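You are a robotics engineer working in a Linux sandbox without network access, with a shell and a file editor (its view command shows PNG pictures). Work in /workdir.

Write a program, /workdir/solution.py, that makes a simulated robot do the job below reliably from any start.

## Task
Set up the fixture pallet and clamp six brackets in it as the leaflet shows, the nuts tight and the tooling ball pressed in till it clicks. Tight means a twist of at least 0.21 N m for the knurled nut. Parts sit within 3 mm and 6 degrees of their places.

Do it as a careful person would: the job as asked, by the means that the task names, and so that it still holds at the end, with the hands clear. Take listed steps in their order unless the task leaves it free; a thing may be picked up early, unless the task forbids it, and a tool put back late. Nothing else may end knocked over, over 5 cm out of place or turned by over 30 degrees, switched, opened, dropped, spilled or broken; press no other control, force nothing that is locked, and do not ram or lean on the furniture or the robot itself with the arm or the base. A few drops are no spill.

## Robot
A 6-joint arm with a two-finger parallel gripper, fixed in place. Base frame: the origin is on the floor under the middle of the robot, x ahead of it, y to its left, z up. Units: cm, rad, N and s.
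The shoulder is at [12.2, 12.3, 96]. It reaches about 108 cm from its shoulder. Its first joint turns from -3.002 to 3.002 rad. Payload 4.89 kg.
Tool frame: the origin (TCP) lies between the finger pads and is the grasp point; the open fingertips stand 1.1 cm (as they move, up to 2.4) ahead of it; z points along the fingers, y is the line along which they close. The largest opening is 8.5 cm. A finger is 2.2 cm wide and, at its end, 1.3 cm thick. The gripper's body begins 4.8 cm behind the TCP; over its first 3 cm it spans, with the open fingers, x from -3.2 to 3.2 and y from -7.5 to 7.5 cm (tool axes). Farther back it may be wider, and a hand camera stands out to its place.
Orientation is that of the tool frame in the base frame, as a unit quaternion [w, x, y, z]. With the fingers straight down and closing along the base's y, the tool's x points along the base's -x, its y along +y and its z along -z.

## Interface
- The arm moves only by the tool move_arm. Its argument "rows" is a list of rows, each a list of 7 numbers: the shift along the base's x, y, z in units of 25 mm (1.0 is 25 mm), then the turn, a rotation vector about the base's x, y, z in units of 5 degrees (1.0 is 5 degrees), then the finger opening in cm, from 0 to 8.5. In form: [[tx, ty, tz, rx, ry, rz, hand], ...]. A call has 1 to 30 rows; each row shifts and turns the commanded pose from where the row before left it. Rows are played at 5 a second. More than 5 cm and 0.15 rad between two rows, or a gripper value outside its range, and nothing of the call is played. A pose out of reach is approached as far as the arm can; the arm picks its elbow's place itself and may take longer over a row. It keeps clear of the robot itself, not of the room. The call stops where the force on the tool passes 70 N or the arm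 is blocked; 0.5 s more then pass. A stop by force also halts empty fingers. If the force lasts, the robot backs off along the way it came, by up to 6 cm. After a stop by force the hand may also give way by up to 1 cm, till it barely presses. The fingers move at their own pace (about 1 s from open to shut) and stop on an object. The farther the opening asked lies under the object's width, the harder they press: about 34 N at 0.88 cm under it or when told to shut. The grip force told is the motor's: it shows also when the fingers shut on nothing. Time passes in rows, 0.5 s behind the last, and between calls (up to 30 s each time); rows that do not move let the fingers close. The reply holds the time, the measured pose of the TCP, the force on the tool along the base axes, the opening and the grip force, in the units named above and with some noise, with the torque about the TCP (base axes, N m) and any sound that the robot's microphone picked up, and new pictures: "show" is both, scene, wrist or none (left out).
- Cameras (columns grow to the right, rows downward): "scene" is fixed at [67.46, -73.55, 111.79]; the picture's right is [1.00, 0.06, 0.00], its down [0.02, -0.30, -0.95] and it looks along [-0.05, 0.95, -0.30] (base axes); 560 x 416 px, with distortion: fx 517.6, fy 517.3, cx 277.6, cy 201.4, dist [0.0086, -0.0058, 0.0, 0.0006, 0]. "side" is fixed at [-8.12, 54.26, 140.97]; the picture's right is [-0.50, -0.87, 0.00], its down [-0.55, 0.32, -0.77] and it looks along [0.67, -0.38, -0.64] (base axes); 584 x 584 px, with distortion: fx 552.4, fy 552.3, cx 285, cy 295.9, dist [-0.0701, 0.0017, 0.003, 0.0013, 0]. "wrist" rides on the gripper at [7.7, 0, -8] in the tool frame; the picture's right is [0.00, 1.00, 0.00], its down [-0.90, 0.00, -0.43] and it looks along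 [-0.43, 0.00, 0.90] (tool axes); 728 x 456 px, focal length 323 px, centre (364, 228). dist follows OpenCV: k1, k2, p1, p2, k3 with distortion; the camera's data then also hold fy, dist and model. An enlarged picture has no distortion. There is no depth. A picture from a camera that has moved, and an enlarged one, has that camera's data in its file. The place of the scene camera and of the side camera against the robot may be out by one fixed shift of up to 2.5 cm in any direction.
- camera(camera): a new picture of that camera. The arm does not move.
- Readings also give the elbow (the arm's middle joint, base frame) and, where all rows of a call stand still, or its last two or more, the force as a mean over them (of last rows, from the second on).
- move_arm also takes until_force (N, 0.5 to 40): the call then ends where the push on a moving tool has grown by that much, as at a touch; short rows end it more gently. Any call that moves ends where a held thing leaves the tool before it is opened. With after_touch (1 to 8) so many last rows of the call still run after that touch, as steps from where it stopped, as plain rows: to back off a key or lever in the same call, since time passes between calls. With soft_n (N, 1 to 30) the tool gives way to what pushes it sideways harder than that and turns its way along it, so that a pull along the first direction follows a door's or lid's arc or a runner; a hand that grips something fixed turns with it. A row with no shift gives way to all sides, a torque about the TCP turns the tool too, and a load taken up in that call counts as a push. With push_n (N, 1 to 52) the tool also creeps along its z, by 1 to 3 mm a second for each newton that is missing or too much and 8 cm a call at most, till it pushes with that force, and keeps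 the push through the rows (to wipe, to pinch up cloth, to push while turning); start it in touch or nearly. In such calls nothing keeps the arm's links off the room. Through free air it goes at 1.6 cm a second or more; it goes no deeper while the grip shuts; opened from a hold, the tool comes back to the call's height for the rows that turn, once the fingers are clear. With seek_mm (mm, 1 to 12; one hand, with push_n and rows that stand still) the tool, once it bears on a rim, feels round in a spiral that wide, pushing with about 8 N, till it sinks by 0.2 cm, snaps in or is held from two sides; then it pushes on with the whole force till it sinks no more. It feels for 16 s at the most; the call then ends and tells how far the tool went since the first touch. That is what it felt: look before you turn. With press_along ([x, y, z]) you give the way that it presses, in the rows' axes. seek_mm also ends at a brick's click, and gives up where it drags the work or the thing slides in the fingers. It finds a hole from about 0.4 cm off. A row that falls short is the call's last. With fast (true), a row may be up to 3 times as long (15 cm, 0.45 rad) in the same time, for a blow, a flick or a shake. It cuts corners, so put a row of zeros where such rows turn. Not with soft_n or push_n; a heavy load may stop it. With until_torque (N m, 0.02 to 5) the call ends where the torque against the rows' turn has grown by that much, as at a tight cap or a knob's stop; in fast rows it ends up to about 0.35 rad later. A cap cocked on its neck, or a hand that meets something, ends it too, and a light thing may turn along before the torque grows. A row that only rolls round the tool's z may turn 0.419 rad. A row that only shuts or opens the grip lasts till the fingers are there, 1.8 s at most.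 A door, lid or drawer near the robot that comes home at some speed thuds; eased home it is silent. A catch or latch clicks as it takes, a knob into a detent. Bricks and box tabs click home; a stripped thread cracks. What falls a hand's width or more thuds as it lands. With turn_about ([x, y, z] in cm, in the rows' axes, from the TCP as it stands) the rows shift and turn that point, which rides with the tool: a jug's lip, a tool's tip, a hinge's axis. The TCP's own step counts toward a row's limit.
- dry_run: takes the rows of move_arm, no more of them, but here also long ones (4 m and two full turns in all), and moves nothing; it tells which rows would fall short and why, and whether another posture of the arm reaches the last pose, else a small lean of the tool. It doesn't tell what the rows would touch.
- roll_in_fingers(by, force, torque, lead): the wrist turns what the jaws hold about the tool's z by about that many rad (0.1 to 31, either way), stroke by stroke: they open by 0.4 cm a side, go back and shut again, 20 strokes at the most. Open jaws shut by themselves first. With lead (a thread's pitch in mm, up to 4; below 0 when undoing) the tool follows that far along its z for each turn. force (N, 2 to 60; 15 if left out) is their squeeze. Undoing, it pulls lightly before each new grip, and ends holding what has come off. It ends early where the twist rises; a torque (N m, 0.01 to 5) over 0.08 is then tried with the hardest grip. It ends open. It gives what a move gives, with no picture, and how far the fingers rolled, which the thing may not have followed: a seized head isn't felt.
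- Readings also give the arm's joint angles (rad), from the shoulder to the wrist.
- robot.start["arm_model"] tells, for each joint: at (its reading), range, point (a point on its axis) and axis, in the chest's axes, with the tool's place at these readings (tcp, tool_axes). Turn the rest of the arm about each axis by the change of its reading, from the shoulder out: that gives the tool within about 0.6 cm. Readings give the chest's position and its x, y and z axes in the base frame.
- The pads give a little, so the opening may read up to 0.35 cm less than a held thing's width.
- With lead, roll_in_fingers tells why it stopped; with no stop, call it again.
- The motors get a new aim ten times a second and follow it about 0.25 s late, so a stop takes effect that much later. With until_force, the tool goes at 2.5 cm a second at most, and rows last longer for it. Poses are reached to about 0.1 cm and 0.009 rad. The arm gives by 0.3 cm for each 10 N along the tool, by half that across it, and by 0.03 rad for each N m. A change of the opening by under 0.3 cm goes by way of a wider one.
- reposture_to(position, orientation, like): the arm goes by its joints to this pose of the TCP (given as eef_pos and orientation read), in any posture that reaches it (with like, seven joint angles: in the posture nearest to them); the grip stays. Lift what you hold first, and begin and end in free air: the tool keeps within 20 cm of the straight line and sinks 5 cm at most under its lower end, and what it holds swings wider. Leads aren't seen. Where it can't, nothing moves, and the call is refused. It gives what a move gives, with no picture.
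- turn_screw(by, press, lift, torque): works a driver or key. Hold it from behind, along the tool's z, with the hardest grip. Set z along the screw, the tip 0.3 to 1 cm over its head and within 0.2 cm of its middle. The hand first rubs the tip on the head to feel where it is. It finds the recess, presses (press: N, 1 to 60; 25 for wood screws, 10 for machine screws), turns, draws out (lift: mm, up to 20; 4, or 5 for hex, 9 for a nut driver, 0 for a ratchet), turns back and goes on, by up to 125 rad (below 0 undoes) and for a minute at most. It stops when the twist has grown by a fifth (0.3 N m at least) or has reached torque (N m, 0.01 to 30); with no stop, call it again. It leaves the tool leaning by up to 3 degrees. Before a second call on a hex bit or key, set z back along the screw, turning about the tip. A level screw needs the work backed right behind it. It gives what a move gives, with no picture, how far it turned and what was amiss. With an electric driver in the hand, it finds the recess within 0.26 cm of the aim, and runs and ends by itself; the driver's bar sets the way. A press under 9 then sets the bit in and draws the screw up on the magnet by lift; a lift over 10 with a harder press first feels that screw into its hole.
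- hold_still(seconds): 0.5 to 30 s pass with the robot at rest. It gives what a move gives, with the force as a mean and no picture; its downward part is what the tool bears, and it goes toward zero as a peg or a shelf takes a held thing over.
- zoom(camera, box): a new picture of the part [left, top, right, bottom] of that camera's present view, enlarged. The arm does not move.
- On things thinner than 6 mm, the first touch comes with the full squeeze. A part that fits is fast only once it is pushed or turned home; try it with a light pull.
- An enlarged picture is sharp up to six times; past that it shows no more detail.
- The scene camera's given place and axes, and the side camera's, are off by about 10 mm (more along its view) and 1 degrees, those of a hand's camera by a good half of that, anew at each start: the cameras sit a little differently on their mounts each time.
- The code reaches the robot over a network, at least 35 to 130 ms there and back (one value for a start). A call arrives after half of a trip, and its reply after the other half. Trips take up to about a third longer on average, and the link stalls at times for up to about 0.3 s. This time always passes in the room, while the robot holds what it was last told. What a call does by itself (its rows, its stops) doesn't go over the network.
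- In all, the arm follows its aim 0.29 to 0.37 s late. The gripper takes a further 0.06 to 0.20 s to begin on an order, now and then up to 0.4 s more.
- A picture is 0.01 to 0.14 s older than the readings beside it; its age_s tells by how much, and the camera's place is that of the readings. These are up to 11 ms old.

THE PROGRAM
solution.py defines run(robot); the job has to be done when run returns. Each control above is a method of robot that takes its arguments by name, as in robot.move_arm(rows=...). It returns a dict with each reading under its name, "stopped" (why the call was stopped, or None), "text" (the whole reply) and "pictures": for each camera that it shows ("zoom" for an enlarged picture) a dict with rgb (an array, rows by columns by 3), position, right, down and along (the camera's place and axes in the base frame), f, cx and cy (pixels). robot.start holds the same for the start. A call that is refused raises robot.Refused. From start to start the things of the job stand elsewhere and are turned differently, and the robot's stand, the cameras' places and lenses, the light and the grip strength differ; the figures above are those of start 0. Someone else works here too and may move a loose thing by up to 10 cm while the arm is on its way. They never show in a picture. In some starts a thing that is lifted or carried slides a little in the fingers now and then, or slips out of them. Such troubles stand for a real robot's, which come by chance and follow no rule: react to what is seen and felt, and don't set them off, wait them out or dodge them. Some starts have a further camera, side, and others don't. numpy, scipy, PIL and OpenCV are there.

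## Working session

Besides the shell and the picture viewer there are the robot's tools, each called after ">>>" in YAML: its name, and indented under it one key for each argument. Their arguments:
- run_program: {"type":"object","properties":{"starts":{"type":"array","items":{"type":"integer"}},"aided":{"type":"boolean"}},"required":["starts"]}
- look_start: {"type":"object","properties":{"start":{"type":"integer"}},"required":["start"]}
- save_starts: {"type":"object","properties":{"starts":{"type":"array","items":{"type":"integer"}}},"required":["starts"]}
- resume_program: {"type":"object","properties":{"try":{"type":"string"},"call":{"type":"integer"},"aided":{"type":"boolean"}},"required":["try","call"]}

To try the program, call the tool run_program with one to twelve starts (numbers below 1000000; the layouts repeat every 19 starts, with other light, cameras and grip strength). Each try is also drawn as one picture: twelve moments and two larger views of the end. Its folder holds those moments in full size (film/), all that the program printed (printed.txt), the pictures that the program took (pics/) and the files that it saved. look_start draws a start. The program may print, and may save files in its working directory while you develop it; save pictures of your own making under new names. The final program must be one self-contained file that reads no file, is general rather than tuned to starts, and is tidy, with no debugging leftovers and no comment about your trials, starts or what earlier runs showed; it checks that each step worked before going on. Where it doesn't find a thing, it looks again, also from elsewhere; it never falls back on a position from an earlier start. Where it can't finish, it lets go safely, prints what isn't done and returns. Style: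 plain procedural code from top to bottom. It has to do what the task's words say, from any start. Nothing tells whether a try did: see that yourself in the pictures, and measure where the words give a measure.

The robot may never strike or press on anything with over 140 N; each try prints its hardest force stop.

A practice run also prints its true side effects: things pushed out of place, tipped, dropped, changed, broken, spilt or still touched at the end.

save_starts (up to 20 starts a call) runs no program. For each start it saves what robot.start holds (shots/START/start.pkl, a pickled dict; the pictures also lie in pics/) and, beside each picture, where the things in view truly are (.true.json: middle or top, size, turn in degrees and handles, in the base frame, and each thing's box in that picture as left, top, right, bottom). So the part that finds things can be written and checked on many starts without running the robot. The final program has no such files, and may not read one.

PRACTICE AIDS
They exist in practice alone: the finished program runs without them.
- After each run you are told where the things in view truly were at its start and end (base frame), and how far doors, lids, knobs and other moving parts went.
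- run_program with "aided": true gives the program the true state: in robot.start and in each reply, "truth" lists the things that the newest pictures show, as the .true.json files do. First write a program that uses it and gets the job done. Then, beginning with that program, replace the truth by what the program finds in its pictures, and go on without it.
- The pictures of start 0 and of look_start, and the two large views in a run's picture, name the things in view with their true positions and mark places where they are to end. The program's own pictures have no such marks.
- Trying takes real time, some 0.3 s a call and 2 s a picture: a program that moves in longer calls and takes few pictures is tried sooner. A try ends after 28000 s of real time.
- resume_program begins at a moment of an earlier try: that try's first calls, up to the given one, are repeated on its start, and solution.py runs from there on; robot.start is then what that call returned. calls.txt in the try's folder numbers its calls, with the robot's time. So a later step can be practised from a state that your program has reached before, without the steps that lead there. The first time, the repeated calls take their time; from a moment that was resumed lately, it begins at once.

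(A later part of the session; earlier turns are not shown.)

View /tmp/m.png

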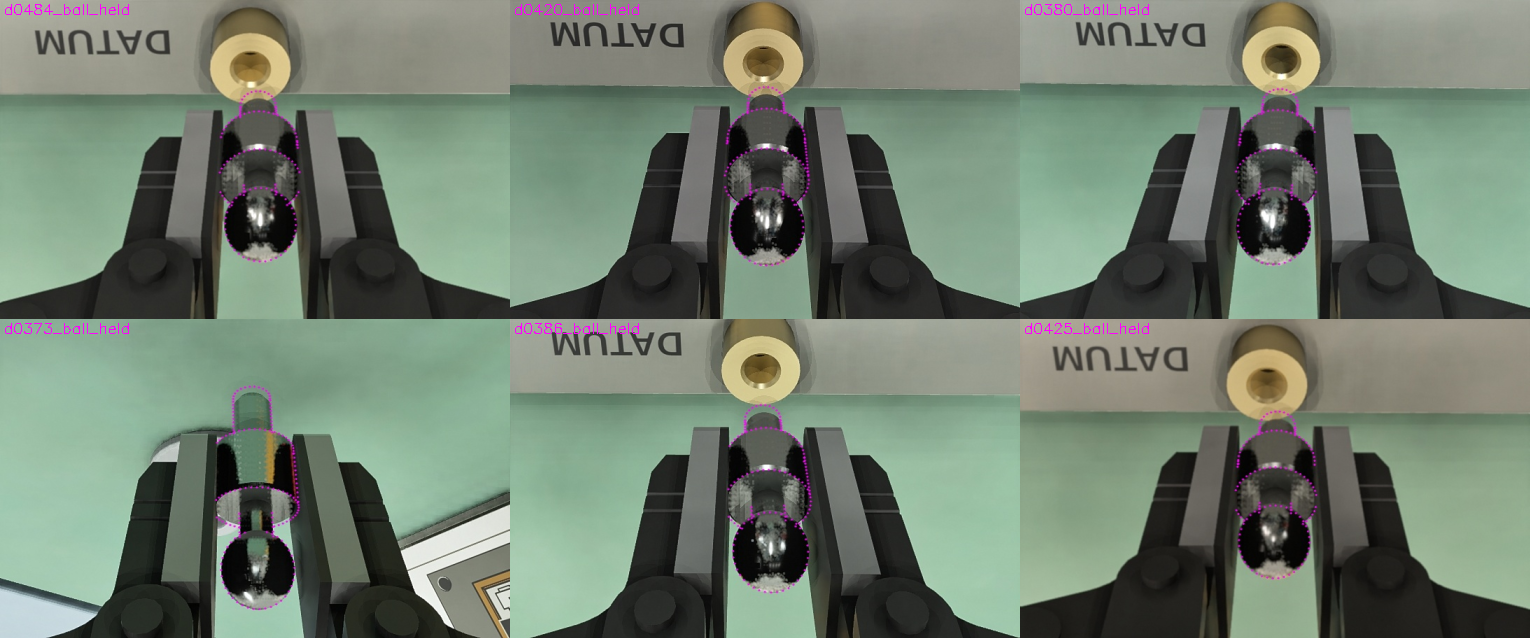

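```bash
cd /workdir; wc -l src/*.py dev*.py; cat build.sh
```

```text
   14 src/a_head.py
  337 src/b_geom.py
  104 src/c_models.py
  214 src/d_arm.py
  112 src/e_pallet.py
  153 src/f_survey.py
  195 src/g_pick.py
  162 src/h_place.py
   85 dev.py
   16 dev_fast.py
   81 dev_log.py
   39 dev_m1.py
  102 dev_m2.py
  110 dev_m3.py
   16 dev_survey.py
 1740 total
#!/bin/bash
# usage: build.sh [extra dev file]
cd /workdir; cat src/*.py $@ > solution.py; python3 -m py_compile solution.py && echo built
```

```bash
cd /workdir; cat src/a_head.py src/b_geom.py src/c_models.py
```

```text
"""Set up the fixture pallet: three nests, six brackets, three straps, washers and nuts, and the tooling ball.

Lengths are in cm and angles in rad.  A pose is a 4 x 4 matrix.  The pallet's frame has its origin at the foot of
the middle stud, x along the studs towards the datum bush, y to the back and z up.  A part's frame has its origin in
the middle of its underside.
"""
from functools import lru_cache

import cv2
import numpy as np
from scipy.optimize import least_squares
from scipy.spatial import ConvexHull
from scipy.spatial.transform import Rotation

# ---------------------------------------------------------------- poses

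UP = np.array([0.0, 0.0, 1.0])


def make_pose(shift=(0, 0, 0), turn=(0, 0, 0)):
    pose = np.eye(4)
    pose[:3, :3] = cv2.Rodrigues(np.array(turn, float))[0]
    pose[:3, 3] = shift
    return pose


def flat_pose(x, y, z, yaw=0.0):
    return make_pose((x, y, z), (0, 0, yaw))


def inverse(pose):
    return np.linalg.inv(pose)


def apply(pose, points):
    return np.asarray(points, float) @ pose[:3, :3].T + pose[:3, 3]


def turn_of(pose):
    return Rotation.from_matrix(pose[:3, :3]).as_rotvec()


def yaw_of(pose):
    return np.arctan2(pose[1, 0], pose[0, 0])


def shifted(pose, values):
    """The pose moved by values[:3] and turned about its own origin by values[3:], in the outer frame's axes."""
    turn = (0, 0, values[3]) if len(values) == 4 else values[3:]
    return flat_pose(*(pose[:3, 3] + values[:3])) @ make_pose(turn=turn) @ flat_pose(*-pose[:3, 3]) @ pose


def difference(pose, other):
    """The shift and turn that take the other pose to this one."""
    return np.r_[pose[:3, 3] - other[:3, 3], turn_of(pose @ inverse(other))]


def wrap(angle, period=2 * np.pi):
    return (angle + period / 2) % period - period / 2


def unit(vectors):
    return vectors / np.maximum(np.linalg.norm(vectors, axis=-1, keepdims=True), 1e-9)


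def span(a, b):
    """Distance between two points, seen from above."""
    return float(np.hypot(a[0] - b[0], a[1] - b[1]))


# ---------------------------------------------------------------- wire models

def new_model(step):
    """Fixed edges, round bodies whose outline depends on the view, and convex solids that hide edges."""
    return {"step": step, "edges": [], "rods": [], "balls": [], "pieces": [], "solids": []}


def add_line(model, a, b):
    a, b = np.array(a, float), np.array(b, float)
    count = max(2, int(round(np.linalg.norm(b - a) / model["step"])))
    share = (np.arange(count)[:, None] + 1.0) / (count + 1)
    model["edges"].append((a + share * (b - a), np.tile(unit(b - a), (count, 1))))


def add_loop(model, corners):
    for a, b in zip(corners, corners[1:] + corners[:1]):
        add_line(model, a, b)


def rectangle(x0, x1, y0, y1, z):
    return [(x0, y0, z), (x1, y0, z), (x1, y1, z), (x0, y1, z)]


def add_circle(model, centre, radius, axis=2):
    count = max(14, int(round(2 * np.pi * radius / model["step"])))
    angle = np.arange(count) * 2 * np.pi / count
    radial = np.roll(np.stack([np.cos(angle), np.sin(angle), 0 * angle], 1), axis - 2, 1)
    tangent = np.roll(np.stack([-np.sin(angle), np.cos(angle), 0 * angle], 1), axis - 2, 1)
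    model["edges"].append((np.array(centre) + radius * radial, tangent))


def solid_of(corners):
    """The convex body round some corners, as the normals and offsets of its faces."""
    faces = np.unique(ConvexHull(corners).equations.round(5), axis=0)
    return faces[:, :3], -faces[:, 3]


def add_solid(model, corners):
    model["pieces"].append(np.array(corners, float))
    model["solids"].append(solid_of(corners))


def block(x0, x1, y0, y1, z0, z1):
    return rectangle(x0, x1, y0, y1, z0) + rectangle(x0, x1, y0, y1, z1)


def prism(x, y, radius, z0, z1):
    return [(x + radius * np.cos(a), y + radius * np.sin(a), z) for a in np.arange(16) * np.pi / 8 for z in (z0, z1)]


def add_box(model, x0, x1, y0, y1, z0, z1):
    top, bottom = rectangle(x0, x1, y0, y1, z1), rectangle(x0, x1, y0, y1, z0)
    add_loop(model, top)
    add_loop(model, bottom)
    for a, b in zip(top, bottom):
        add_line(model, a, b)
    add_solid(model, top + bottom)


def add_rod(model, x, y, radius, z0, z1, rims=()):
    model["rods"].append((x, y, radius, z0, z1))
    add_solid(model, prism(x, y, 0.995 * radius, z0, z1))
    for z in rims:
        add_circle(model, (x, y, z), radius)


def hidden(points, eye, solids):
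    """Which points have a solid between themselves and the eye."""
    result = np.zeros(len(points), bool)
    for normals, offsets in solids:
        outside = normals @ points.T - (offsets - 0.015)[:, None]
        rate = (normals @ eye - offsets + 0.015)[:, None] - outside + 1e-9
        crossing = -outside / rate
        first = np.where(rate < 0, crossing, 0).max(0, initial=0)
        result |= first < np.where(rate < 0, 1, crossing).min(0, initial=1)
    return result


def outline(model, eye):
    """The model's edges as seen from the eye, hidden ones included: a list of (points, tangents)."""
    edges = list(model["edges"])
    for x, y, radius, z0, z1 in model["rods"]:
        count = max(2, int(round((z1 - z0) / model["step"])))
        heights = z0 + (z1 - z0) * (np.arange(count) + 1.0) / (count + 1)
        away = span(eye, (x, y))
        if away > 3 * radius:
            for side in (-1, 1):
                angle = np.arctan2(eye[1] - y, eye[0] - x) + side * np.arccos(radius / away)
                foot = np.array([x + radius * np.cos(angle), y + radius * np.sin(angle), 0])
                edges.append((foot + heights[:, None] * UP, np.tile(UP, (count, 1))))
    for centre, radius in model["balls"]:
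        sight = unit(eye - centre)
        first = unit(np.cross(sight, (0.6, 0.8, 0)))
        second = np.cross(sight, first)
        angle = np.arange(40)[:, None] * np.pi / 20
        edges.append((centre + radius * (np.cos(angle) * first + np.sin(angle) * second),
                      np.cos(angle) * second - np.sin(angle) * first))
    return edges


# ---------------------------------------------------------------- pictures

def project(view, points):
    local = (points - view["pose"][:3, 3]) @ view["pose"][:3, :3]
    return view["centre"] + view["f"] * local[..., :2] / np.maximum(local[..., 2:], 0.5)


def sight_lines(view, pixels):
    flat = (np.asarray(pixels, float) - view["centre"]) / view["f"]
    return np.concatenate([flat, np.ones_like(flat[..., :1])], -1) @ view["pose"][:3, :3].T


def on_plane(view, pixels, z):
    lines, eye = sight_lines(view, pixels), view["pose"][:3, 3]
    return eye + lines * (z - eye[2]) / np.minimum(lines[..., 2:], -1e-3)


def in_picture(view, pixels, margin):
    height, width = view["rgb"].shape[:2]
    u, v = pixels[..., 0], pixels[..., 1]
    return (u >= margin) & (v >= margin) & (u <= width - 1 - margin) & (v <= height - 1 - margin)


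def mask_at(view, mask, points):
    """A mask's values at points in the room; False outside the picture."""
    pixels = project(view, points)
    spots = np.rint(pixels).astype(int)
    return in_picture(view, pixels, 0) & mask[spots[..., 1].clip(0, mask.shape[0] - 1),
                                              spots[..., 0].clip(0, mask.shape[1] - 1)]


def disc(radius):
    return cv2.getStructuringElement(cv2.MORPH_ELLIPSE, (2 * radius + 1, 2 * radius + 1))


def silhouette(view, pieces, margin):
    """The pixels that some convex pieces cover, and a margin round them."""
    covered = np.zeros(view["rgb"].shape[:2], np.uint8)
    for corners in pieces:
        cv2.fillConvexPoly(covered, cv2.convexHull(project(view, corners).astype(np.int32)), 1)
    return cv2.dilate(covered, disc(margin)) > 0


def sample(image, pixels):
    grid = np.asarray(pixels, np.float32).reshape(len(pixels), -1, 2)
    values = cv2.remap(image, grid, None, cv2.INTER_LINEAR, borderMode=cv2.BORDER_REPLICATE)
    return values.reshape(pixels.shape[:-1] + image.shape[2:])


def tones(view):
    """The picture with its dark shades spread out, so that edges count alike on black and on bright parts."""
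    if "tones" not in view:
        view["tones"] = cv2.GaussianBlur(np.sqrt(view["rgb"].astype(np.float32) + 6) * 16, (0, 0), 0.9)
    return view["tones"]


def seen_edges(view, model, pose):
    """The visible edge points in the model's frame, their pixels, and the edges' normals in the picture."""
    eye = apply(inverse(pose), view["pose"][:3, 3])
    edges = outline(model, eye)
    points, tangents = np.vstack([e[0] for e in edges]), np.vstack([e[1] for e in edges])
    world = apply(pose, points)
    pixels = project(view, world)
    keep = in_picture(view, pixels, 4) & (np.abs(np.sum(unit(eye - points) * tangents, 1)) < 0.96)
    keep &= ~hidden(points, eye, model["solids"])
    doubtful = keep & ~mask_at(view, view["unscreened"], world)
    if doubtful.any():
        keep[doubtful] = ~hidden(world[doubtful], view["pose"][:3, 3], view["screens"])
    along = unit(project(view, apply(pose, points + 0.01 * tangents)) - pixels)
    return points[keep], pixels[keep], np.stack([-along[:, 1], along[:, 0]], 1)[keep]


def match_edges(view, pixels, normals, reach):
    """For each model point, the offset (px) along its normal to the likeliest edge, and how clear that edge is."""
    steps = np.arange(-int(reach) - 2, int(reach) + 3)
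    along = np.stack([normals[:, 1], -normals[:, 0]], 1)
    grid = (pixels[:, None, None] + steps[:, None, None] * normals[:, None, None]
            + np.linspace(-2, 2, 3)[:, None] * along[:, None, None])
    profile = sample(tones(view), grid).mean(2)
    slope = np.linalg.norm(profile[:, 2:] - profile[:, :-2], axis=2) / 2
    before, here, after = slope[:, :-2], slope[:, 1:-1], slope[:, 2:]
    steps = steps[2:-2]
    merit = np.sqrt(here) * ((here >= before) & (here > after)) * np.exp(-0.7 * (steps / reach) ** 2)
    rows, best = np.arange(len(pixels)), merit.argmax(1)
    a, b, c = before[rows, best], here[rows, best], after[rows, best]
    offset = steps[best] + np.clip((a - c) / np.minimum(2 * (a - 2 * b + c), -1e-6), -0.5, 0.5)
    return offset, np.clip((b - 1.2) / 5, 0, 1) * (merit[rows, best] > 0)


def pixels_per_cm(view, pose):
    return view["f"] / np.linalg.norm(view["pose"][:3, 3] - pose[:3, 3])


def fit_edges(model, scene_of, spread, reaches):
    """Fit parameters so that the model's edges fall on the pictures' edges.

    scene_of(parameters) gives a list of (view, pose of the model); the parameters start at zero and are expected
    within spread.  reaches (cm) says how far edges are looked for in each round.
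    """
    spread = np.array(spread, float)
    values = np.zeros(len(spread))
    for reach in reaches:
        matches = []
        for view, pose in scene_of(values):
            points, pixels, normals = seen_edges(view, model, pose)
            reach_px = max(2.0, reach * pixels_per_cm(view, pose))
            offset, clear = match_edges(view, pixels, normals, reach_px) if len(points) else (np.zeros(0),) * 2
            matches.append((points, pixels + offset[:, None] * normals, normals, clear, np.full(len(points), reach_px)))

        def misses(trial):
            return np.concatenate([np.sum((project(view, apply(pose, m[0])) - m[1]) * m[2], 1)
                                   for (view, pose), m in zip(scene_of(trial), matches)])

        clear, scale = np.concatenate([m[3] for m in matches]), 0.3 * np.concatenate([m[4] for m in matches])
        miss = misses(values)
        slopes = np.stack([(misses(values + 1e-4 * step) - miss) / 1e-4 for step in np.eye(len(values))], 1)
        change = np.zeros(len(values))
        for widen in (2.5, 1.5, 1.0, 1.0):
            weight = clear / (1 + ((miss + slopes @ change) / (widen * scale)) ** 2) ** 2 / (3 * scale) ** 2
            change = -np.linalg.solve(slopes.T @ (slopes * weight[:, None]) + np.diag(spread ** -2),
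                                      slopes.T @ (weight * miss) + values / spread ** 2)
        values = values + change
    return values


def double_angle(normals):
    return np.stack([normals[:, 0] ** 2 - normals[:, 1] ** 2, 2 * normals[:, 0] * normals[:, 1]], 1)


def edge_field(view, shrink):
    """Edge directions as double-angle vectors, at 1 / shrink of the picture's size."""
    if ("field", shrink) not in view:
        small = cv2.resize(tones(view), None, fx=1 / shrink, fy=1 / shrink, interpolation=cv2.INTER_AREA)
        gx, gy = cv2.Sobel(small, -1, 1, 0) / 8, cv2.Sobel(small, -1, 0, 1) / 8
        xx, yy, xy = (cv2.transform(product, np.ones((1, 3))) for product in (gx * gx, gy * gy, gx * gy))
        view["field", shrink] = np.dstack([xx - yy, 2 * xy]) / (xx + yy + 40)[..., None]
    return view["field", shrink]


def agreement(view, model, pose, slack=0.05):
    """The share of the model's visible edge points that have an edge of the right direction within slack."""
    points, pixels, normals = seen_edges(view, model, pose)
    if len(points) < 12:
        return 0.0
    slack_px = max(1.0, slack * pixels_per_cm(view, pose))
    offset, clear = match_edges(view, pixels, normals, slack_px + 2)
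    found = sample(edge_field(view, 1), pixels + offset[:, None] * normals)
    parallel = np.sum(unit(found) * double_angle(normals), 1) > 0.5
    return float(np.mean(np.minimum(2 * clear, 1) * (np.abs(offset) < slack_px) * parallel))


def search(views, model, pose, radius, turns, step):
    """Slide the model by up to radius and turn it about the vertical; gives the best (score, pose)."""
    ticks = np.arange(-np.ceil(radius / step), np.ceil(radius / step) + 1) * step
    shifts = np.stack(np.meshgrid(ticks, ticks), -1).reshape(-1, 2)
    shifts = shifts[np.hypot(*shifts.T) <= radius + step / 2]
    steps = np.c_[shifts, np.ones(len(shifts))].astype(np.float32)
    middle = flat_pose(*apply(pose, model["middle"]))
    best = (-np.inf, pose)
    for turn in turns:
        turned, scores = middle @ flat_pose(0, 0, 0, turn) @ inverse(middle) @ pose, np.zeros(len(shifts))
        for view in views:
            points, pixels, normals = seen_edges(view, model, turned)
            if len(points) < 12:
                continue
            shrink, some = max(1, int(round(step * pixels_per_cm(view, pose)))), slice(None, None, 1 + len(points) // 200)
            world, pixels = apply(turned, points[some]), pixels[some]
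            terms = [10 * (project(view, world + 0.1 * axis) - pixels) for axis in np.eye(3)[:2]] + [pixels + (1 - shrink) / 2]
            spots = steps @ (np.reshape(terms, (3, -1)) / shrink).astype(np.float32)
            found = cv2.remap(edge_field(view, shrink), spots.reshape(len(shifts), -1, 2), None, cv2.INTER_NEAREST)
            scores += found.reshape(len(shifts), -1) @ double_angle(normals[some]).ravel().astype(np.float32) / len(world)
        if scores.max() / len(views) > best[0]:
            best = (scores.max() / len(views), flat_pose(*shifts[scores.argmax()], 0) @ turned)
    return best


def refine(views, model, pose, spread, reaches):
    """The pose that fits best; spread is how far it may shift (3 values) and turn (1 or 3 values)."""
    return shifted(pose, fit_edges(model, lambda v: [(view, shifted(pose, v)) for view in views], spread, reaches))


# ---------------------------------------------------------------- the parts, as made

BENCH_HEIGHT = 74.0     # only a first guess: the pallet's measured height replaces it
PALLET = (-16.4, 16.4, -5.22, 7.62, -2.2, 0.0)
STUDS = (-9.6, 0.0, 9.6)
STUD_TOP = 6.3
BUSH = (4.8, 6.0, 1.6)


def pallet_model():
    model = new_model(0.3)
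    add_loop(model, rectangle(*PALLET[:4], 0))
    add_solid(model, block(*PALLET))
    for x in STUDS:
        add_rod(model, x, 0, 0.378, 0, STUD_TOP - 0.1, [0])
        add_circle(model, (x, 0, STUD_TOP), 0.275)
        for y in (-2.8, 2.8):
            add_rod(model, x, y, 0.29, 0, 0.5, [0])
    add_rod(model, *BUSH[:2], 1.0, 0, BUSH[2], [0, BUSH[2]])
    add_circle(model, BUSH, 0.5)
    for x in (-15.6, 15.6):
        for y in (-4.4, 6.8):
            add_circle(model, (x, y, 0.02), 0.435)
    return dict(model, middle=np.array([0, 1.2, 0]))


def nest_model():
    model = new_model(0.2)
    add_box(model, -4.19, 4.19, -3.88, 3.88, 0, 1.2)
    add_rod(model, 0, 0, 0.9, 1.2, 3.35, [1.2, 3.35])
    add_circle(model, (0, 0, 3.4), 0.45)
    for side in (-1, 1):
        add_circle(model, (0, 2.8 * side, 1.2), 0.32)
        add_loop(model, rectangle(1.04 * side, 3.76 * side, -3.46, 3.46, 1.2))
    return dict(model, middle=np.array([0, 0, 1.2]))


def bracket_model():
    """The big bore is at the +y end."""
    model = new_model(0.15)
    add_box(model, -1.195, 1.195, -3.29, 3.29, 0, 0.7)
    add_box(model, -0.685, 0.685, 1.9, 2.89, 3.28, 3.6)
    add_box(model, -0.685, 0.685, -2.89, -1.9, 3.28, 3.6)
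    add_solid(model, block(-0.4, 0.4, -2.8, 2.8, 0.7, 3.0))
    for x in (-0.4, 0.4):
        add_line(model, (x, -1.6, 3.0), (x, 1.6, 3.0))
        add_line(model, (x, -2.8, 0.7), (x, 2.8, 0.7))
    return dict(model, middle=np.array([0, 0, 1.6]))


def bores_model():
    """Only the bracket's two bores: they tell its ends apart."""
    model = dict(bracket_model(), step=0.1, edges=[])
    for x in (-0.4, 0.4):
        add_circle(model, (x, 1.7, 1.9), 0.8, 0)
        add_circle(model, (x, -1.2, 1.8), 0.3, 0)
    return model


def strap_model():
    model = new_model(0.15)
    add_loop(model, rectangle(-3.79, 3.79, -1.38, 1.38, 0))
    add_loop(model, rectangle(-2.6, 2.6, -1.38, 1.38, 1.2))
    add_circle(model, (0, 0, 1.2), 0.5)
    for end in (-1, 1):
        add_line(model, (3.79 * end, -1.38, 0.8), (3.79 * end, 1.38, 0.8))
        for y in (-1.38, 1.38):
            add_line(model, (3.79 * end, y, 0.8), (2.6 * end, y, 1.2))
            add_line(model, (3.79 * end, y, 0), (3.79 * end, y, 0.8))
    add_solid(model, block(-3.79, 3.79, -1.38, 1.38, 0, 0.8) + rectangle(-2.6, 2.6, -1.38, 1.38, 1.2))
    return dict(model, middle=np.array([0, 0, 0.6]))


def washer_model():
    model = new_model(0.1)
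    add_rod(model, 0, 0, 1.2, 0.03, 0.57, [0.03, 0.57])
    add_circle(model, (0, 0, 0.6), 0.445)
    return dict(model, middle=np.array([0, 0, 0.3]))


def nut_model():
    model = new_model(0.1)
    add_rod(model, 0, 0, 1.47, 0.6, 1.8, [0.6, 1.8])
    add_rod(model, 0, 0, 0.9, 0, 0.6, [0])
    add_circle(model, (0, 0, 1.8), 0.425)
    return dict(model, middle=np.array([0, 0, 1.2]))


def ball_model():
    model = new_model(0.1)
    add_rod(model, 0, 0, 0.395, 0, 1.35, [0])
    add_rod(model, 0, 0, 0.795, 1.35, 2.57, [1.35, 2.57])
    add_rod(model, 0, 0, 0.3, 2.57, 3.2)
    model["balls"].append((np.array([0, 0, 3.68]), 0.628))
    add_solid(model, prism(0, 0, 0.6, 3.55, 3.8) + prism(0, 0, 0.3, 3.15, 4.2))
    return dict(model, middle=np.array([0, 0, 2.3]))


MODELS = {"pallet": pallet_model(), "nest": nest_model(), "bracket": bracket_model(), "strap": strap_model(),
          "washer": washer_model(), "nut": nut_model(), "ball": ball_model(), "bores": bores_model()}
SIZE = {"nest": (8.4, 7.8, 3.4), "bracket": (2.4, 6.6, 3.6), "strap": (7.6, 2.76, 1.2), "washer": (2.4, 2.4, 0.6),
        "nut": (3.0, 3.0, 1.8), "ball": (1.6, 1.6, 4.3)}
```

```bash
cd /workdir; cat src/d_arm.py src/e_pallet.py
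```

```text
# ---------------------------------------------------------------- the arm and the hand

OPEN = 8.5
CLEAR_HEIGHT = 11.0     # of the fingertips above the pallet on their way: what they carry clears the studs
CAMERA_PITCH = np.radians(25.5)
CAMERA_MOUNT = make_pose((7.7, 0, -8), (0, -CAMERA_PITCH, 0)) @ flat_pose(0, 0, 0, np.pi / 2)


def finger_reach(gap):
    """How far the fingertips stand ahead of the TCP: they swing on 5.7 cm links."""
    return 2.4 - 5.715 + np.sqrt(5.715 ** 2 - (gap / 2 - 0.62) ** 2)


def hand_pieces(gap):
    """The corners of the hand's convex pieces, in the tool frame."""
    tip, half = finger_reach(gap), gap / 2
    inner, outer = (half + 0.65, tip - 4.35), (half + 2.44, tip - 5.0)

    def rounded(*pivots):
        return [(y + 0.7 * np.cos(a), z + 0.7 * np.sin(a)) for y, z in pivots for a in np.arange(8) * np.pi / 4]

    shapes = [(1.15, [(half - 0.03, tip + 0.04), (half + 0.8, tip + 0.04), (half + 0.8, tip - 3.8), (half - 0.03, tip - 3.8)]),
              (0.8, [(half + 0.7, tip - 0.1), (half + 1.4, tip - 0.7), (half + 1.7, tip - 3.8), (half + 0.7, tip - 3.8)]),
              (0.8, rounded(inner, outer)), (2.0, rounded((1.27, -7.65), inner)), (1.4, rounded((6.7, -3.9), (6.2, -8.7)))]
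    pieces = [np.array([(x, side * y, z) for y, z in shape for x in (-width, width)])
              for width, shape in shapes for side in (-1, 1)]
    return pieces + [np.array(rectangle(-1.4, 1.4, -2.5, 2.5, -4.8) + rectangle(-3.3, 3.3, -4.4, 4.4, -7.0)
                              + rectangle(-3.8, 3.8, -4.4, 4.4, -14))]


@lru_cache
def hand_points(gap):
    """Points on the hand, the camera, the box opposite it and the wrist, to test for room."""
    pieces = hand_pieces(gap) + [np.array(corners) for corners in (
        block(3, 10.5, -5, 5, -13, -6.3), block(-7.5, -3, -3.5, 3.5, -15, -8), block(-5.5, 5.5, -5.5, 5.5, -30, -15))]
    points = np.vstack([((corners[:, None] + corners) / 2).reshape(-1, 3) for corners in pieces])
    coarseness = np.where(points[:, 2:] > -2, 0.3, 1.0)
    return points[np.unique((points / coarseness).round() * coarseness, axis=0, return_index=True)[1]]


def tool_pose(position, heading, lean=0.0):
    """Fingers down, with the hand camera facing along heading; lean swings the fingers that way."""
    return flat_pose(*position, heading) @ make_pose(turn=(0, np.pi - lean, 0))


def raised(pose, height):
    return flat_pose(0, 0, height) @ pose


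def arm_lengths(arm):
    points, axes = np.array(arm["point"]), np.array(arm["axis"])
    flat = points - np.outer((points - points[0]) @ axes[1], axes[1])
    return {"axis": points[0], "offset": (points[6] - points[0]) @ axes[1],
            "limbs": np.linalg.norm(flat[3] - flat[1]) + np.linalg.norm(flat[4] - flat[3]),
            "wrist": np.linalg.norm(np.cross(flat[6] - flat[4], axes[6])),
            "hand": (np.array(arm["tcp"]) - points[5]) @ axes[6], "roll": arm["range"][6][1]}


def posture(cell, pose):
    """For a tool pose: the length that the arm has to spare, and the angle of its last joint."""
    arm = cell["arm"]
    centre = pose[:3, 3] - arm["hand"] * pose[:3, 2] - arm["axis"] - cell["chest"]
    bearing = np.arctan2(centre[1], centre[0]) - np.arcsin(min(1.0, arm["offset"] / np.hypot(*centre[:2])))
    across = np.array([-np.sin(bearing), np.cos(bearing), 0])
    outward = unit(np.cross(pose[:3, 2], across))
    spare = arm["limbs"] - np.linalg.norm(centre - arm["offset"] * across - arm["wrist"] * outward)
    return spare, np.arctan2(outward @ pose[:3, 1], -outward @ pose[:3, 0])


def reachable(cell, pose, spare=1.0):
    length, roll = posture(cell, pose)
    return length > spare and abs(roll) < cell["arm"]["roll"] - 0.1


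def bearing_of(cell, point):
    """The direction from the arm's axis to a point."""
    away = np.asarray(point[:2]) - (cell["arm"]["axis"] + cell["chest"])[:2]
    return np.arctan2(away[1], away[0])


def note(cell, reply):
    """Keep a reply's readings."""
    w, x, y, z = reply["orientation"]
    cell["tool"] = make_pose(reply["eef_pos"], Rotation.from_quat([x, y, z, w]).as_rotvec())
    cell["reply"], cell["gap"] = reply, reply["finger_gap"]
    return reply


def rows_between(cell, start, goal, stride):
    """Poses from start to goal; the hand rolls the way round that its last joint allows."""
    first, last = posture(cell, start)[1], posture(cell, goal)[1]
    roll = last - first
    swing = turn_of(goal @ flat_pose(0, 0, 0, -roll) @ inverse(start))
    if abs(roll) < 0.5:
        roll, swing = 0.0, turn_of(goal @ inverse(start))
    shift = goal[:3, 3] - start[:3, 3]
    count = int(max(1, np.ceil(np.linalg.norm(shift) / stride), np.ceil((abs(roll) + np.linalg.norm(swing)) / 0.14)))
    poses = []
    for share in np.arange(1, count + 1) / count:
        pose = make_pose(turn=share * swing) @ start @ flat_pose(0, 0, 0, share * roll)
        pose[:3, 3] = start[:3, 3] + share * shift
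        poses.append(pose)
    return poses


def move(cell, goals, opening=None, stride=4.0, rest=0, **options):
    """Move the tool through the goal poses; gives the reason if the move was stopped."""
    if opening is not None:
        cell["opening"] = float(np.clip(opening, 0, OPEN))
    poses = [cell["aim"]]
    for goal in goals:
        if np.abs(goal - poses[-1]).max() > 1e-4:
            poses += rows_between(cell, poses[-1], goal, stride)
    poses += poses[-1:] * rest
    for first in range(0, len(poses) - 1, 30):
        part = poses[first:first + 31]
        rows = [[*((b[:3, 3] - a[:3, 3]) / 2.5).tolist(), *(np.degrees(turn_of(b @ inverse(a))) / 5).tolist(),
                 cell["opening"]] for a, b in zip(part, part[1:])]
        reply = note(cell, cell["robot"].move_arm(rows=rows, show="none", **options))
        cell["aim"] = part[-1]
        if reply["stopped"] or np.abs(difference(cell["aim"], cell["tool"]) * (1, 1, 1, 15, 15, 15)).max() > 0.3:
            cell["aim"] = cell["tool"]
        if reply["stopped"]:
            return reply["stopped"]
    return None


def settle(cell, goal):
    """Correct what the readings show to be left of the way to the goal."""
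    for _ in range(5):
        miss = difference(goal, cell["tool"])
        if (np.abs(miss) < (0.06, 0.06, 0.1, 0.008, 0.008, 0.008)).all():
            return
        cell["aim"] = shifted(goal, -0.7 * miss)
        if move(cell, [goal], rest=1, until_force=10):
            return


def travel(cell, goal, opening=None):
    """Go to a pose by way of a safe height; behind the pallet, where the leaflet stands, go straight in and out."""
    ends = []
    for pose in (cell["aim"], goal):
        lowest = apply(pose, hand_points(OPEN))[:, 2].min()
        ends.append(raised(pose, max(0.0, cell["pallet"][2, 3] + CLEAR_HEIGHT - lowest)))
    fronts = [flat_pose(*(-max(0.0, apply(inverse(cell["pallet"]), pose[:3, 3])[1] - 16) * cell["pallet"][:3, 1])) @ pose
              for pose in ends]
    if span(ends[0][:3, 3], ends[1][:3, 3]) < 3 and np.linalg.norm(difference(*ends)[3:]) < 0.3:
        return move(cell, [goal], opening, 2, rest=1)
    return move(cell, [ends[0], *fronts, ends[1], goal], opening, 3.5, rest=1)


# ---------------------------------------------------------------- the hand camera

def add_screens(view, pieces):
    """Note the things that stand in a picture's way."""
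    view["screens"] = view.get("screens", []) + [solid_of(corners) for corners in pieces]
    view["unscreened"] = view.get("unscreened", True) & ~silhouette(view, pieces, 3)
    view.setdefault("clear", view["unscreened"])


def make_view(cell, picture, on_hand=True):
    axes = Rotation.from_matrix(np.array([picture["right"], picture["down"], picture["along"]]).T)
    told = make_pose(picture["position"], axes.as_rotvec())
    view = {"rgb": np.ascontiguousarray(picture["rgb"]), "f": picture["f"], "pose": told,
            "centre": np.array([picture["cx"], picture["cy"]]) - 0.5, "gains": cell["gains"]}
    if on_hand:
        view["tool"] = flat_pose(*cell["offset"]) @ told @ inverse(CAMERA_MOUNT)
        view["pose"] = view["tool"] @ cell["mount"]
        add_screens(view, [apply(view["tool"], corners) for corners in hand_pieces(cell["gap"])])
    return view


def wide_view(cell):
    return make_view(cell, cell["robot"].camera(camera="wrist")["pictures"]["wrist"])


def close_view(cell, point, radius):
    """An enlarged picture that shows radius round a point."""
    lens = dict(cell["lens"], pose=cell["tool"] @ cell["mount"])
    height, width = lens["rgb"].shape[:2]
    half = np.clip(radius * pixels_per_cm(lens, flat_pose(*point)), height / 12, height / 2) * np.array([width / height, 1])
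    middle = np.clip(project(lens, point), half, (width, height) - half)
    box = [int(round(edge)) for edge in (*(middle - half), *(middle + half))]
    return make_view(cell, cell["robot"].zoom(camera="wrist", box=box)["pictures"]["zoom"])


def looking_at(point, distance, heading, lean):
    """The tool pose that puts a point in the middle of the hand camera's picture."""
    pose = tool_pose((0, 0, 0), heading, lean)
    pose[:3, 3] = np.asarray(point) - apply(pose @ CAMERA_MOUNT, (0, 0, distance))
    return pose


def viewpoint(cell, point, distance, lean):
    """A pose that looks at a point from the robot's side; it leans further out where the arm is too short."""
    pose = looking_at(point, distance, bearing_of(cell, point), lean)
    while not reachable(cell, pose, 2) and lean < 0.9:
        lean += 0.05
        pose = looking_at(point, distance, bearing_of(cell, point), lean)
    return pose


def open_cell(robot):
    """The state that all steps share."""
    start = robot.start
    cell = {"robot": robot, "arm": arm_lengths(start["arm_model"]), "chest": np.array(start["chest position"]),
            "mount": CAMERA_MOUNT, "offset": np.zeros(3), "opening": OPEN, "gains": None, "placed": []}
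    note(cell, start)
    cell["aim"] = cell["tool"]
    cell["offset"] = cell["tool"][:3, 3] - make_view(cell, start["pictures"]["wrist"])["tool"][:3, 3]
    cell["lens"] = make_view(cell, start["pictures"]["wrist"])
    return cell


# ---------------------------------------------------------------- colours

def balance(picture):
    """The gains that give the green bench in a picture its usual colour and brightness."""
    rgb = cv2.blur(picture, (5, 5)).reshape(-1, 3)[::7].astype(float)
    greenness = 1 - (rgb[:, 0] + rgb[:, 2] + 16) / (2 * rgb[:, 1] + 16)
    bench = rgb[(greenness > 0.09) & (greenness < 0.25) & (rgb[:, 1] > 70) & (rgb[:, 1] >= rgb.max(1))]
    return np.array([128, 157, 136]) / np.median(bench, 0) if len(bench) > 500 else np.ones(3)


def colours(view):
    """Masks of the picture's colours."""
    if "colours" not in view:
        gains = balance(view["rgb"]) if view["gains"] is None else view["gains"]
        rgb = cv2.GaussianBlur((view["rgb"] * gains).astype(np.float32), (0, 0), 0.7)
        red, green, blue = (rgb[..., k] + 8 for k in range(3))
        masks = {"green": (green > 1.08 * red) & (green > 1.04 * blue) & (green > 0.55 * (red + blue)) & (green > 65),
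                 "blue": (red < np.where(blue > 145, 0.9, 0.66) * blue) & (green < 1.02 * blue) & (blue > 75),
                 "red": (green < 0.58 * red) & (green - blue < 0.2 * red) & (red > 35),
                 "orange": (blue < 0.52 * red) & (green - blue >= 0.2 * red) & (red > green) & (red > 45)}
        masks["grey"] = ~(masks["green"] | masks["blue"] | masks["red"] | masks["orange"])
        masks["light"] = masks["grey"] & (green > 122)
        masks["dark"] = masks["grey"] & (green < 140)
        even = cv2.morphologyEx(green, cv2.MORPH_GRADIENT, disc(1)) < 0.11 * green
        masks["bare"] = (masks["green"] | masks["blue"]) & even
        masks["shiny"] = ~(masks["bare"] | masks["red"] | masks["orange"])
        view["colours"] = masks
    return view["colours"]


# ---------------------------------------------------------------- finding the pallet and calibrating the camera

def spot_pallet(cell, view):
    """The pallet's pose in a picture taken from high above, or None."""
    eye, scale = view["pose"][:3, 3], 3
    ticks = np.arange(-70 * scale, 70 * scale) / scale
    ground = np.stack([*np.meshgrid(eye[0] + ticks, eye[1] + ticks), np.full((len(ticks),) * 2, BENCH_HEIGHT + 2.2)], -1)
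    grey = mask_at(view, colours(view)["grey"], ground).astype(np.uint8)
    best = (0.6, None)
    for width in (2, 4):
        plates = cv2.morphologyEx(cv2.medianBlur(grey, 7), cv2.MORPH_OPEN, disc(width * scale))
        for contour in cv2.findContours(plates, cv2.RETR_EXTERNAL, cv2.CHAIN_APPROX_SIMPLE)[0]:
            (u, v), sides, angle = cv2.minAreaRect(contour)
            if not (26 < max(sides) / scale < 44 and 10 < min(sides) / scale < 19):
                continue
            middle = ground[int(v), int(u)]
            yaw = np.radians(angle if sides[0] > sides[1] else angle + 90)
            if np.sin(bearing_of(cell, middle) - yaw) < 0:
                yaw += np.pi
            for size in (1.0, (PALLET[3] - PALLET[2]) * scale / min(sides)):
                pose = flat_pose(*(eye + size * (middle - eye)), yaw) @ flat_pose(*-MODELS["pallet"]["middle"])
                pose = search([view], MODELS["pallet"], pose, 4, np.radians(np.arange(-8, 9, 2)), 0.3)[1]
                pose = refine([view], MODELS["pallet"], pose, (2, 2, 3, 0.05), (1.2, 0.8, 0.6, 0.4, 0.3))
                best = max(best, (agreement(view, MODELS["pallet"], pose, 0.2), pose), key=lambda item: item[0])
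    return best[1]


def find_pallet(cell):
    """Look down where the scene camera shows the orange nests, then all along the space in front of the robot."""
    scene = make_view(cell, cell["robot"].start["pictures"]["scene"], on_hand=False)
    rows, columns = np.nonzero(cv2.erode(colours(scene)["orange"].astype(np.uint8), disc(1)))
    places = [cell["tool"][:2, 3]] + [62 * np.array([np.cos(a), np.sin(a)]) for a in (0.4, 0.0, 0.8, -0.4, 1.2, -0.8)]
    if len(rows) > 30:
        places.insert(0, np.median(on_plane(scene, np.stack([columns, rows], 1), BENCH_HEIGHT + 1.2), 0)[:2])
    for place in places:
        place = place * np.clip(np.hypot(*place) - 8, 48, 66) / np.hypot(*place)
        move(cell, [looking_at((*place, BENCH_HEIGHT), 52, bearing_of(cell, place), -CAMERA_PITCH)], OPEN, rest=1)
        view = wide_view(cell)
        pose = spot_pallet(cell, view)
        if pose is not None:
            cell["gains"] = balance(view["rgb"])
            return pose
    return None


def calibrate(cell, pallet):
    """Fit the pallet's pose and the hand camera's true mount to pictures from several sides; True if they agree."""
    model, views, marks, gaps = MODELS["pallet"], [], [], []
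    corners = np.array(rectangle(-10, 10, -4, 6, 0) + [(x, 0, STUD_TOP) for x in STUDS])
    for x, distance, heading, lean, radius in ((0, 36, 0, -0.6, 12), (0, 30, 0, 0.35, 11), (4.8, 22, 1.3, 0, 9),
                                               (4.8, 19, 0, 0, 7), (-1, 22, -1.4, 0, 9)):
        point = apply(pallet, (x, 1.2, 2))
        move(cell, [looking_at(point, distance, yaw_of(pallet) + np.pi / 2 + heading, lean)], rest=2)
        view = close_view(cell, point, radius)
        pose = search([view], model, pallet, 2.5, np.radians([-2, -1, 0, 1, 2]), 0.2)[1]
        pose = refine([view], model, pose, (1, 1, 2, 0.02, 0.02, 0.02), (0.8, 0.6, 0.4, 0.3, 0.2, 0.1))
        gaps.append(cell["tool"][:3, 3] - view["tool"][:3, 3])
        if agreement(view, model, pose, 0.08) > 0.55:
            views.append(view)
            marks.append(project(view, apply(pose, corners)))
    if len(views) < 4:
        return False

    def scene_of(values):
        mount = cell["mount"] @ make_pose(values[4:7], values[7:])
        return [(dict(view, pose=view["tool"] @ mount), shifted(pallet, values[:4])) for view in views]

    def misses(values):
        return np.concatenate([(project(view, apply(pose, corners)) - mark).ravel()
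                               for (view, pose), mark in zip(scene_of(values), marks)])

    rough = least_squares(misses, np.zeros(10), loss="soft_l1").x
    values = rough + fit_edges(model, lambda v: scene_of(rough + v), [1, 1, 1, 0.05, 1, 1, 1, 0.03, 0.03, 0.03],
                               (0.25, 0.15, 0.1, 0.07, 0.07))
    fits = [agreement(view, model, pose, 0.08) for view, pose in scene_of(values)]
    cell["pallet"] = flat_pose(*np.mean(gaps, 0)) @ shifted(pallet, values[:4])
    cell["offset"] = cell["offset"] + np.mean(gaps, 0)
    cell["mount"] = cell["mount"] @ make_pose(values[4:7], values[7:])
    cell["bench"] = cell["pallet"][2, 3] + PALLET[4]
    return np.median(fits) > 0.65
```

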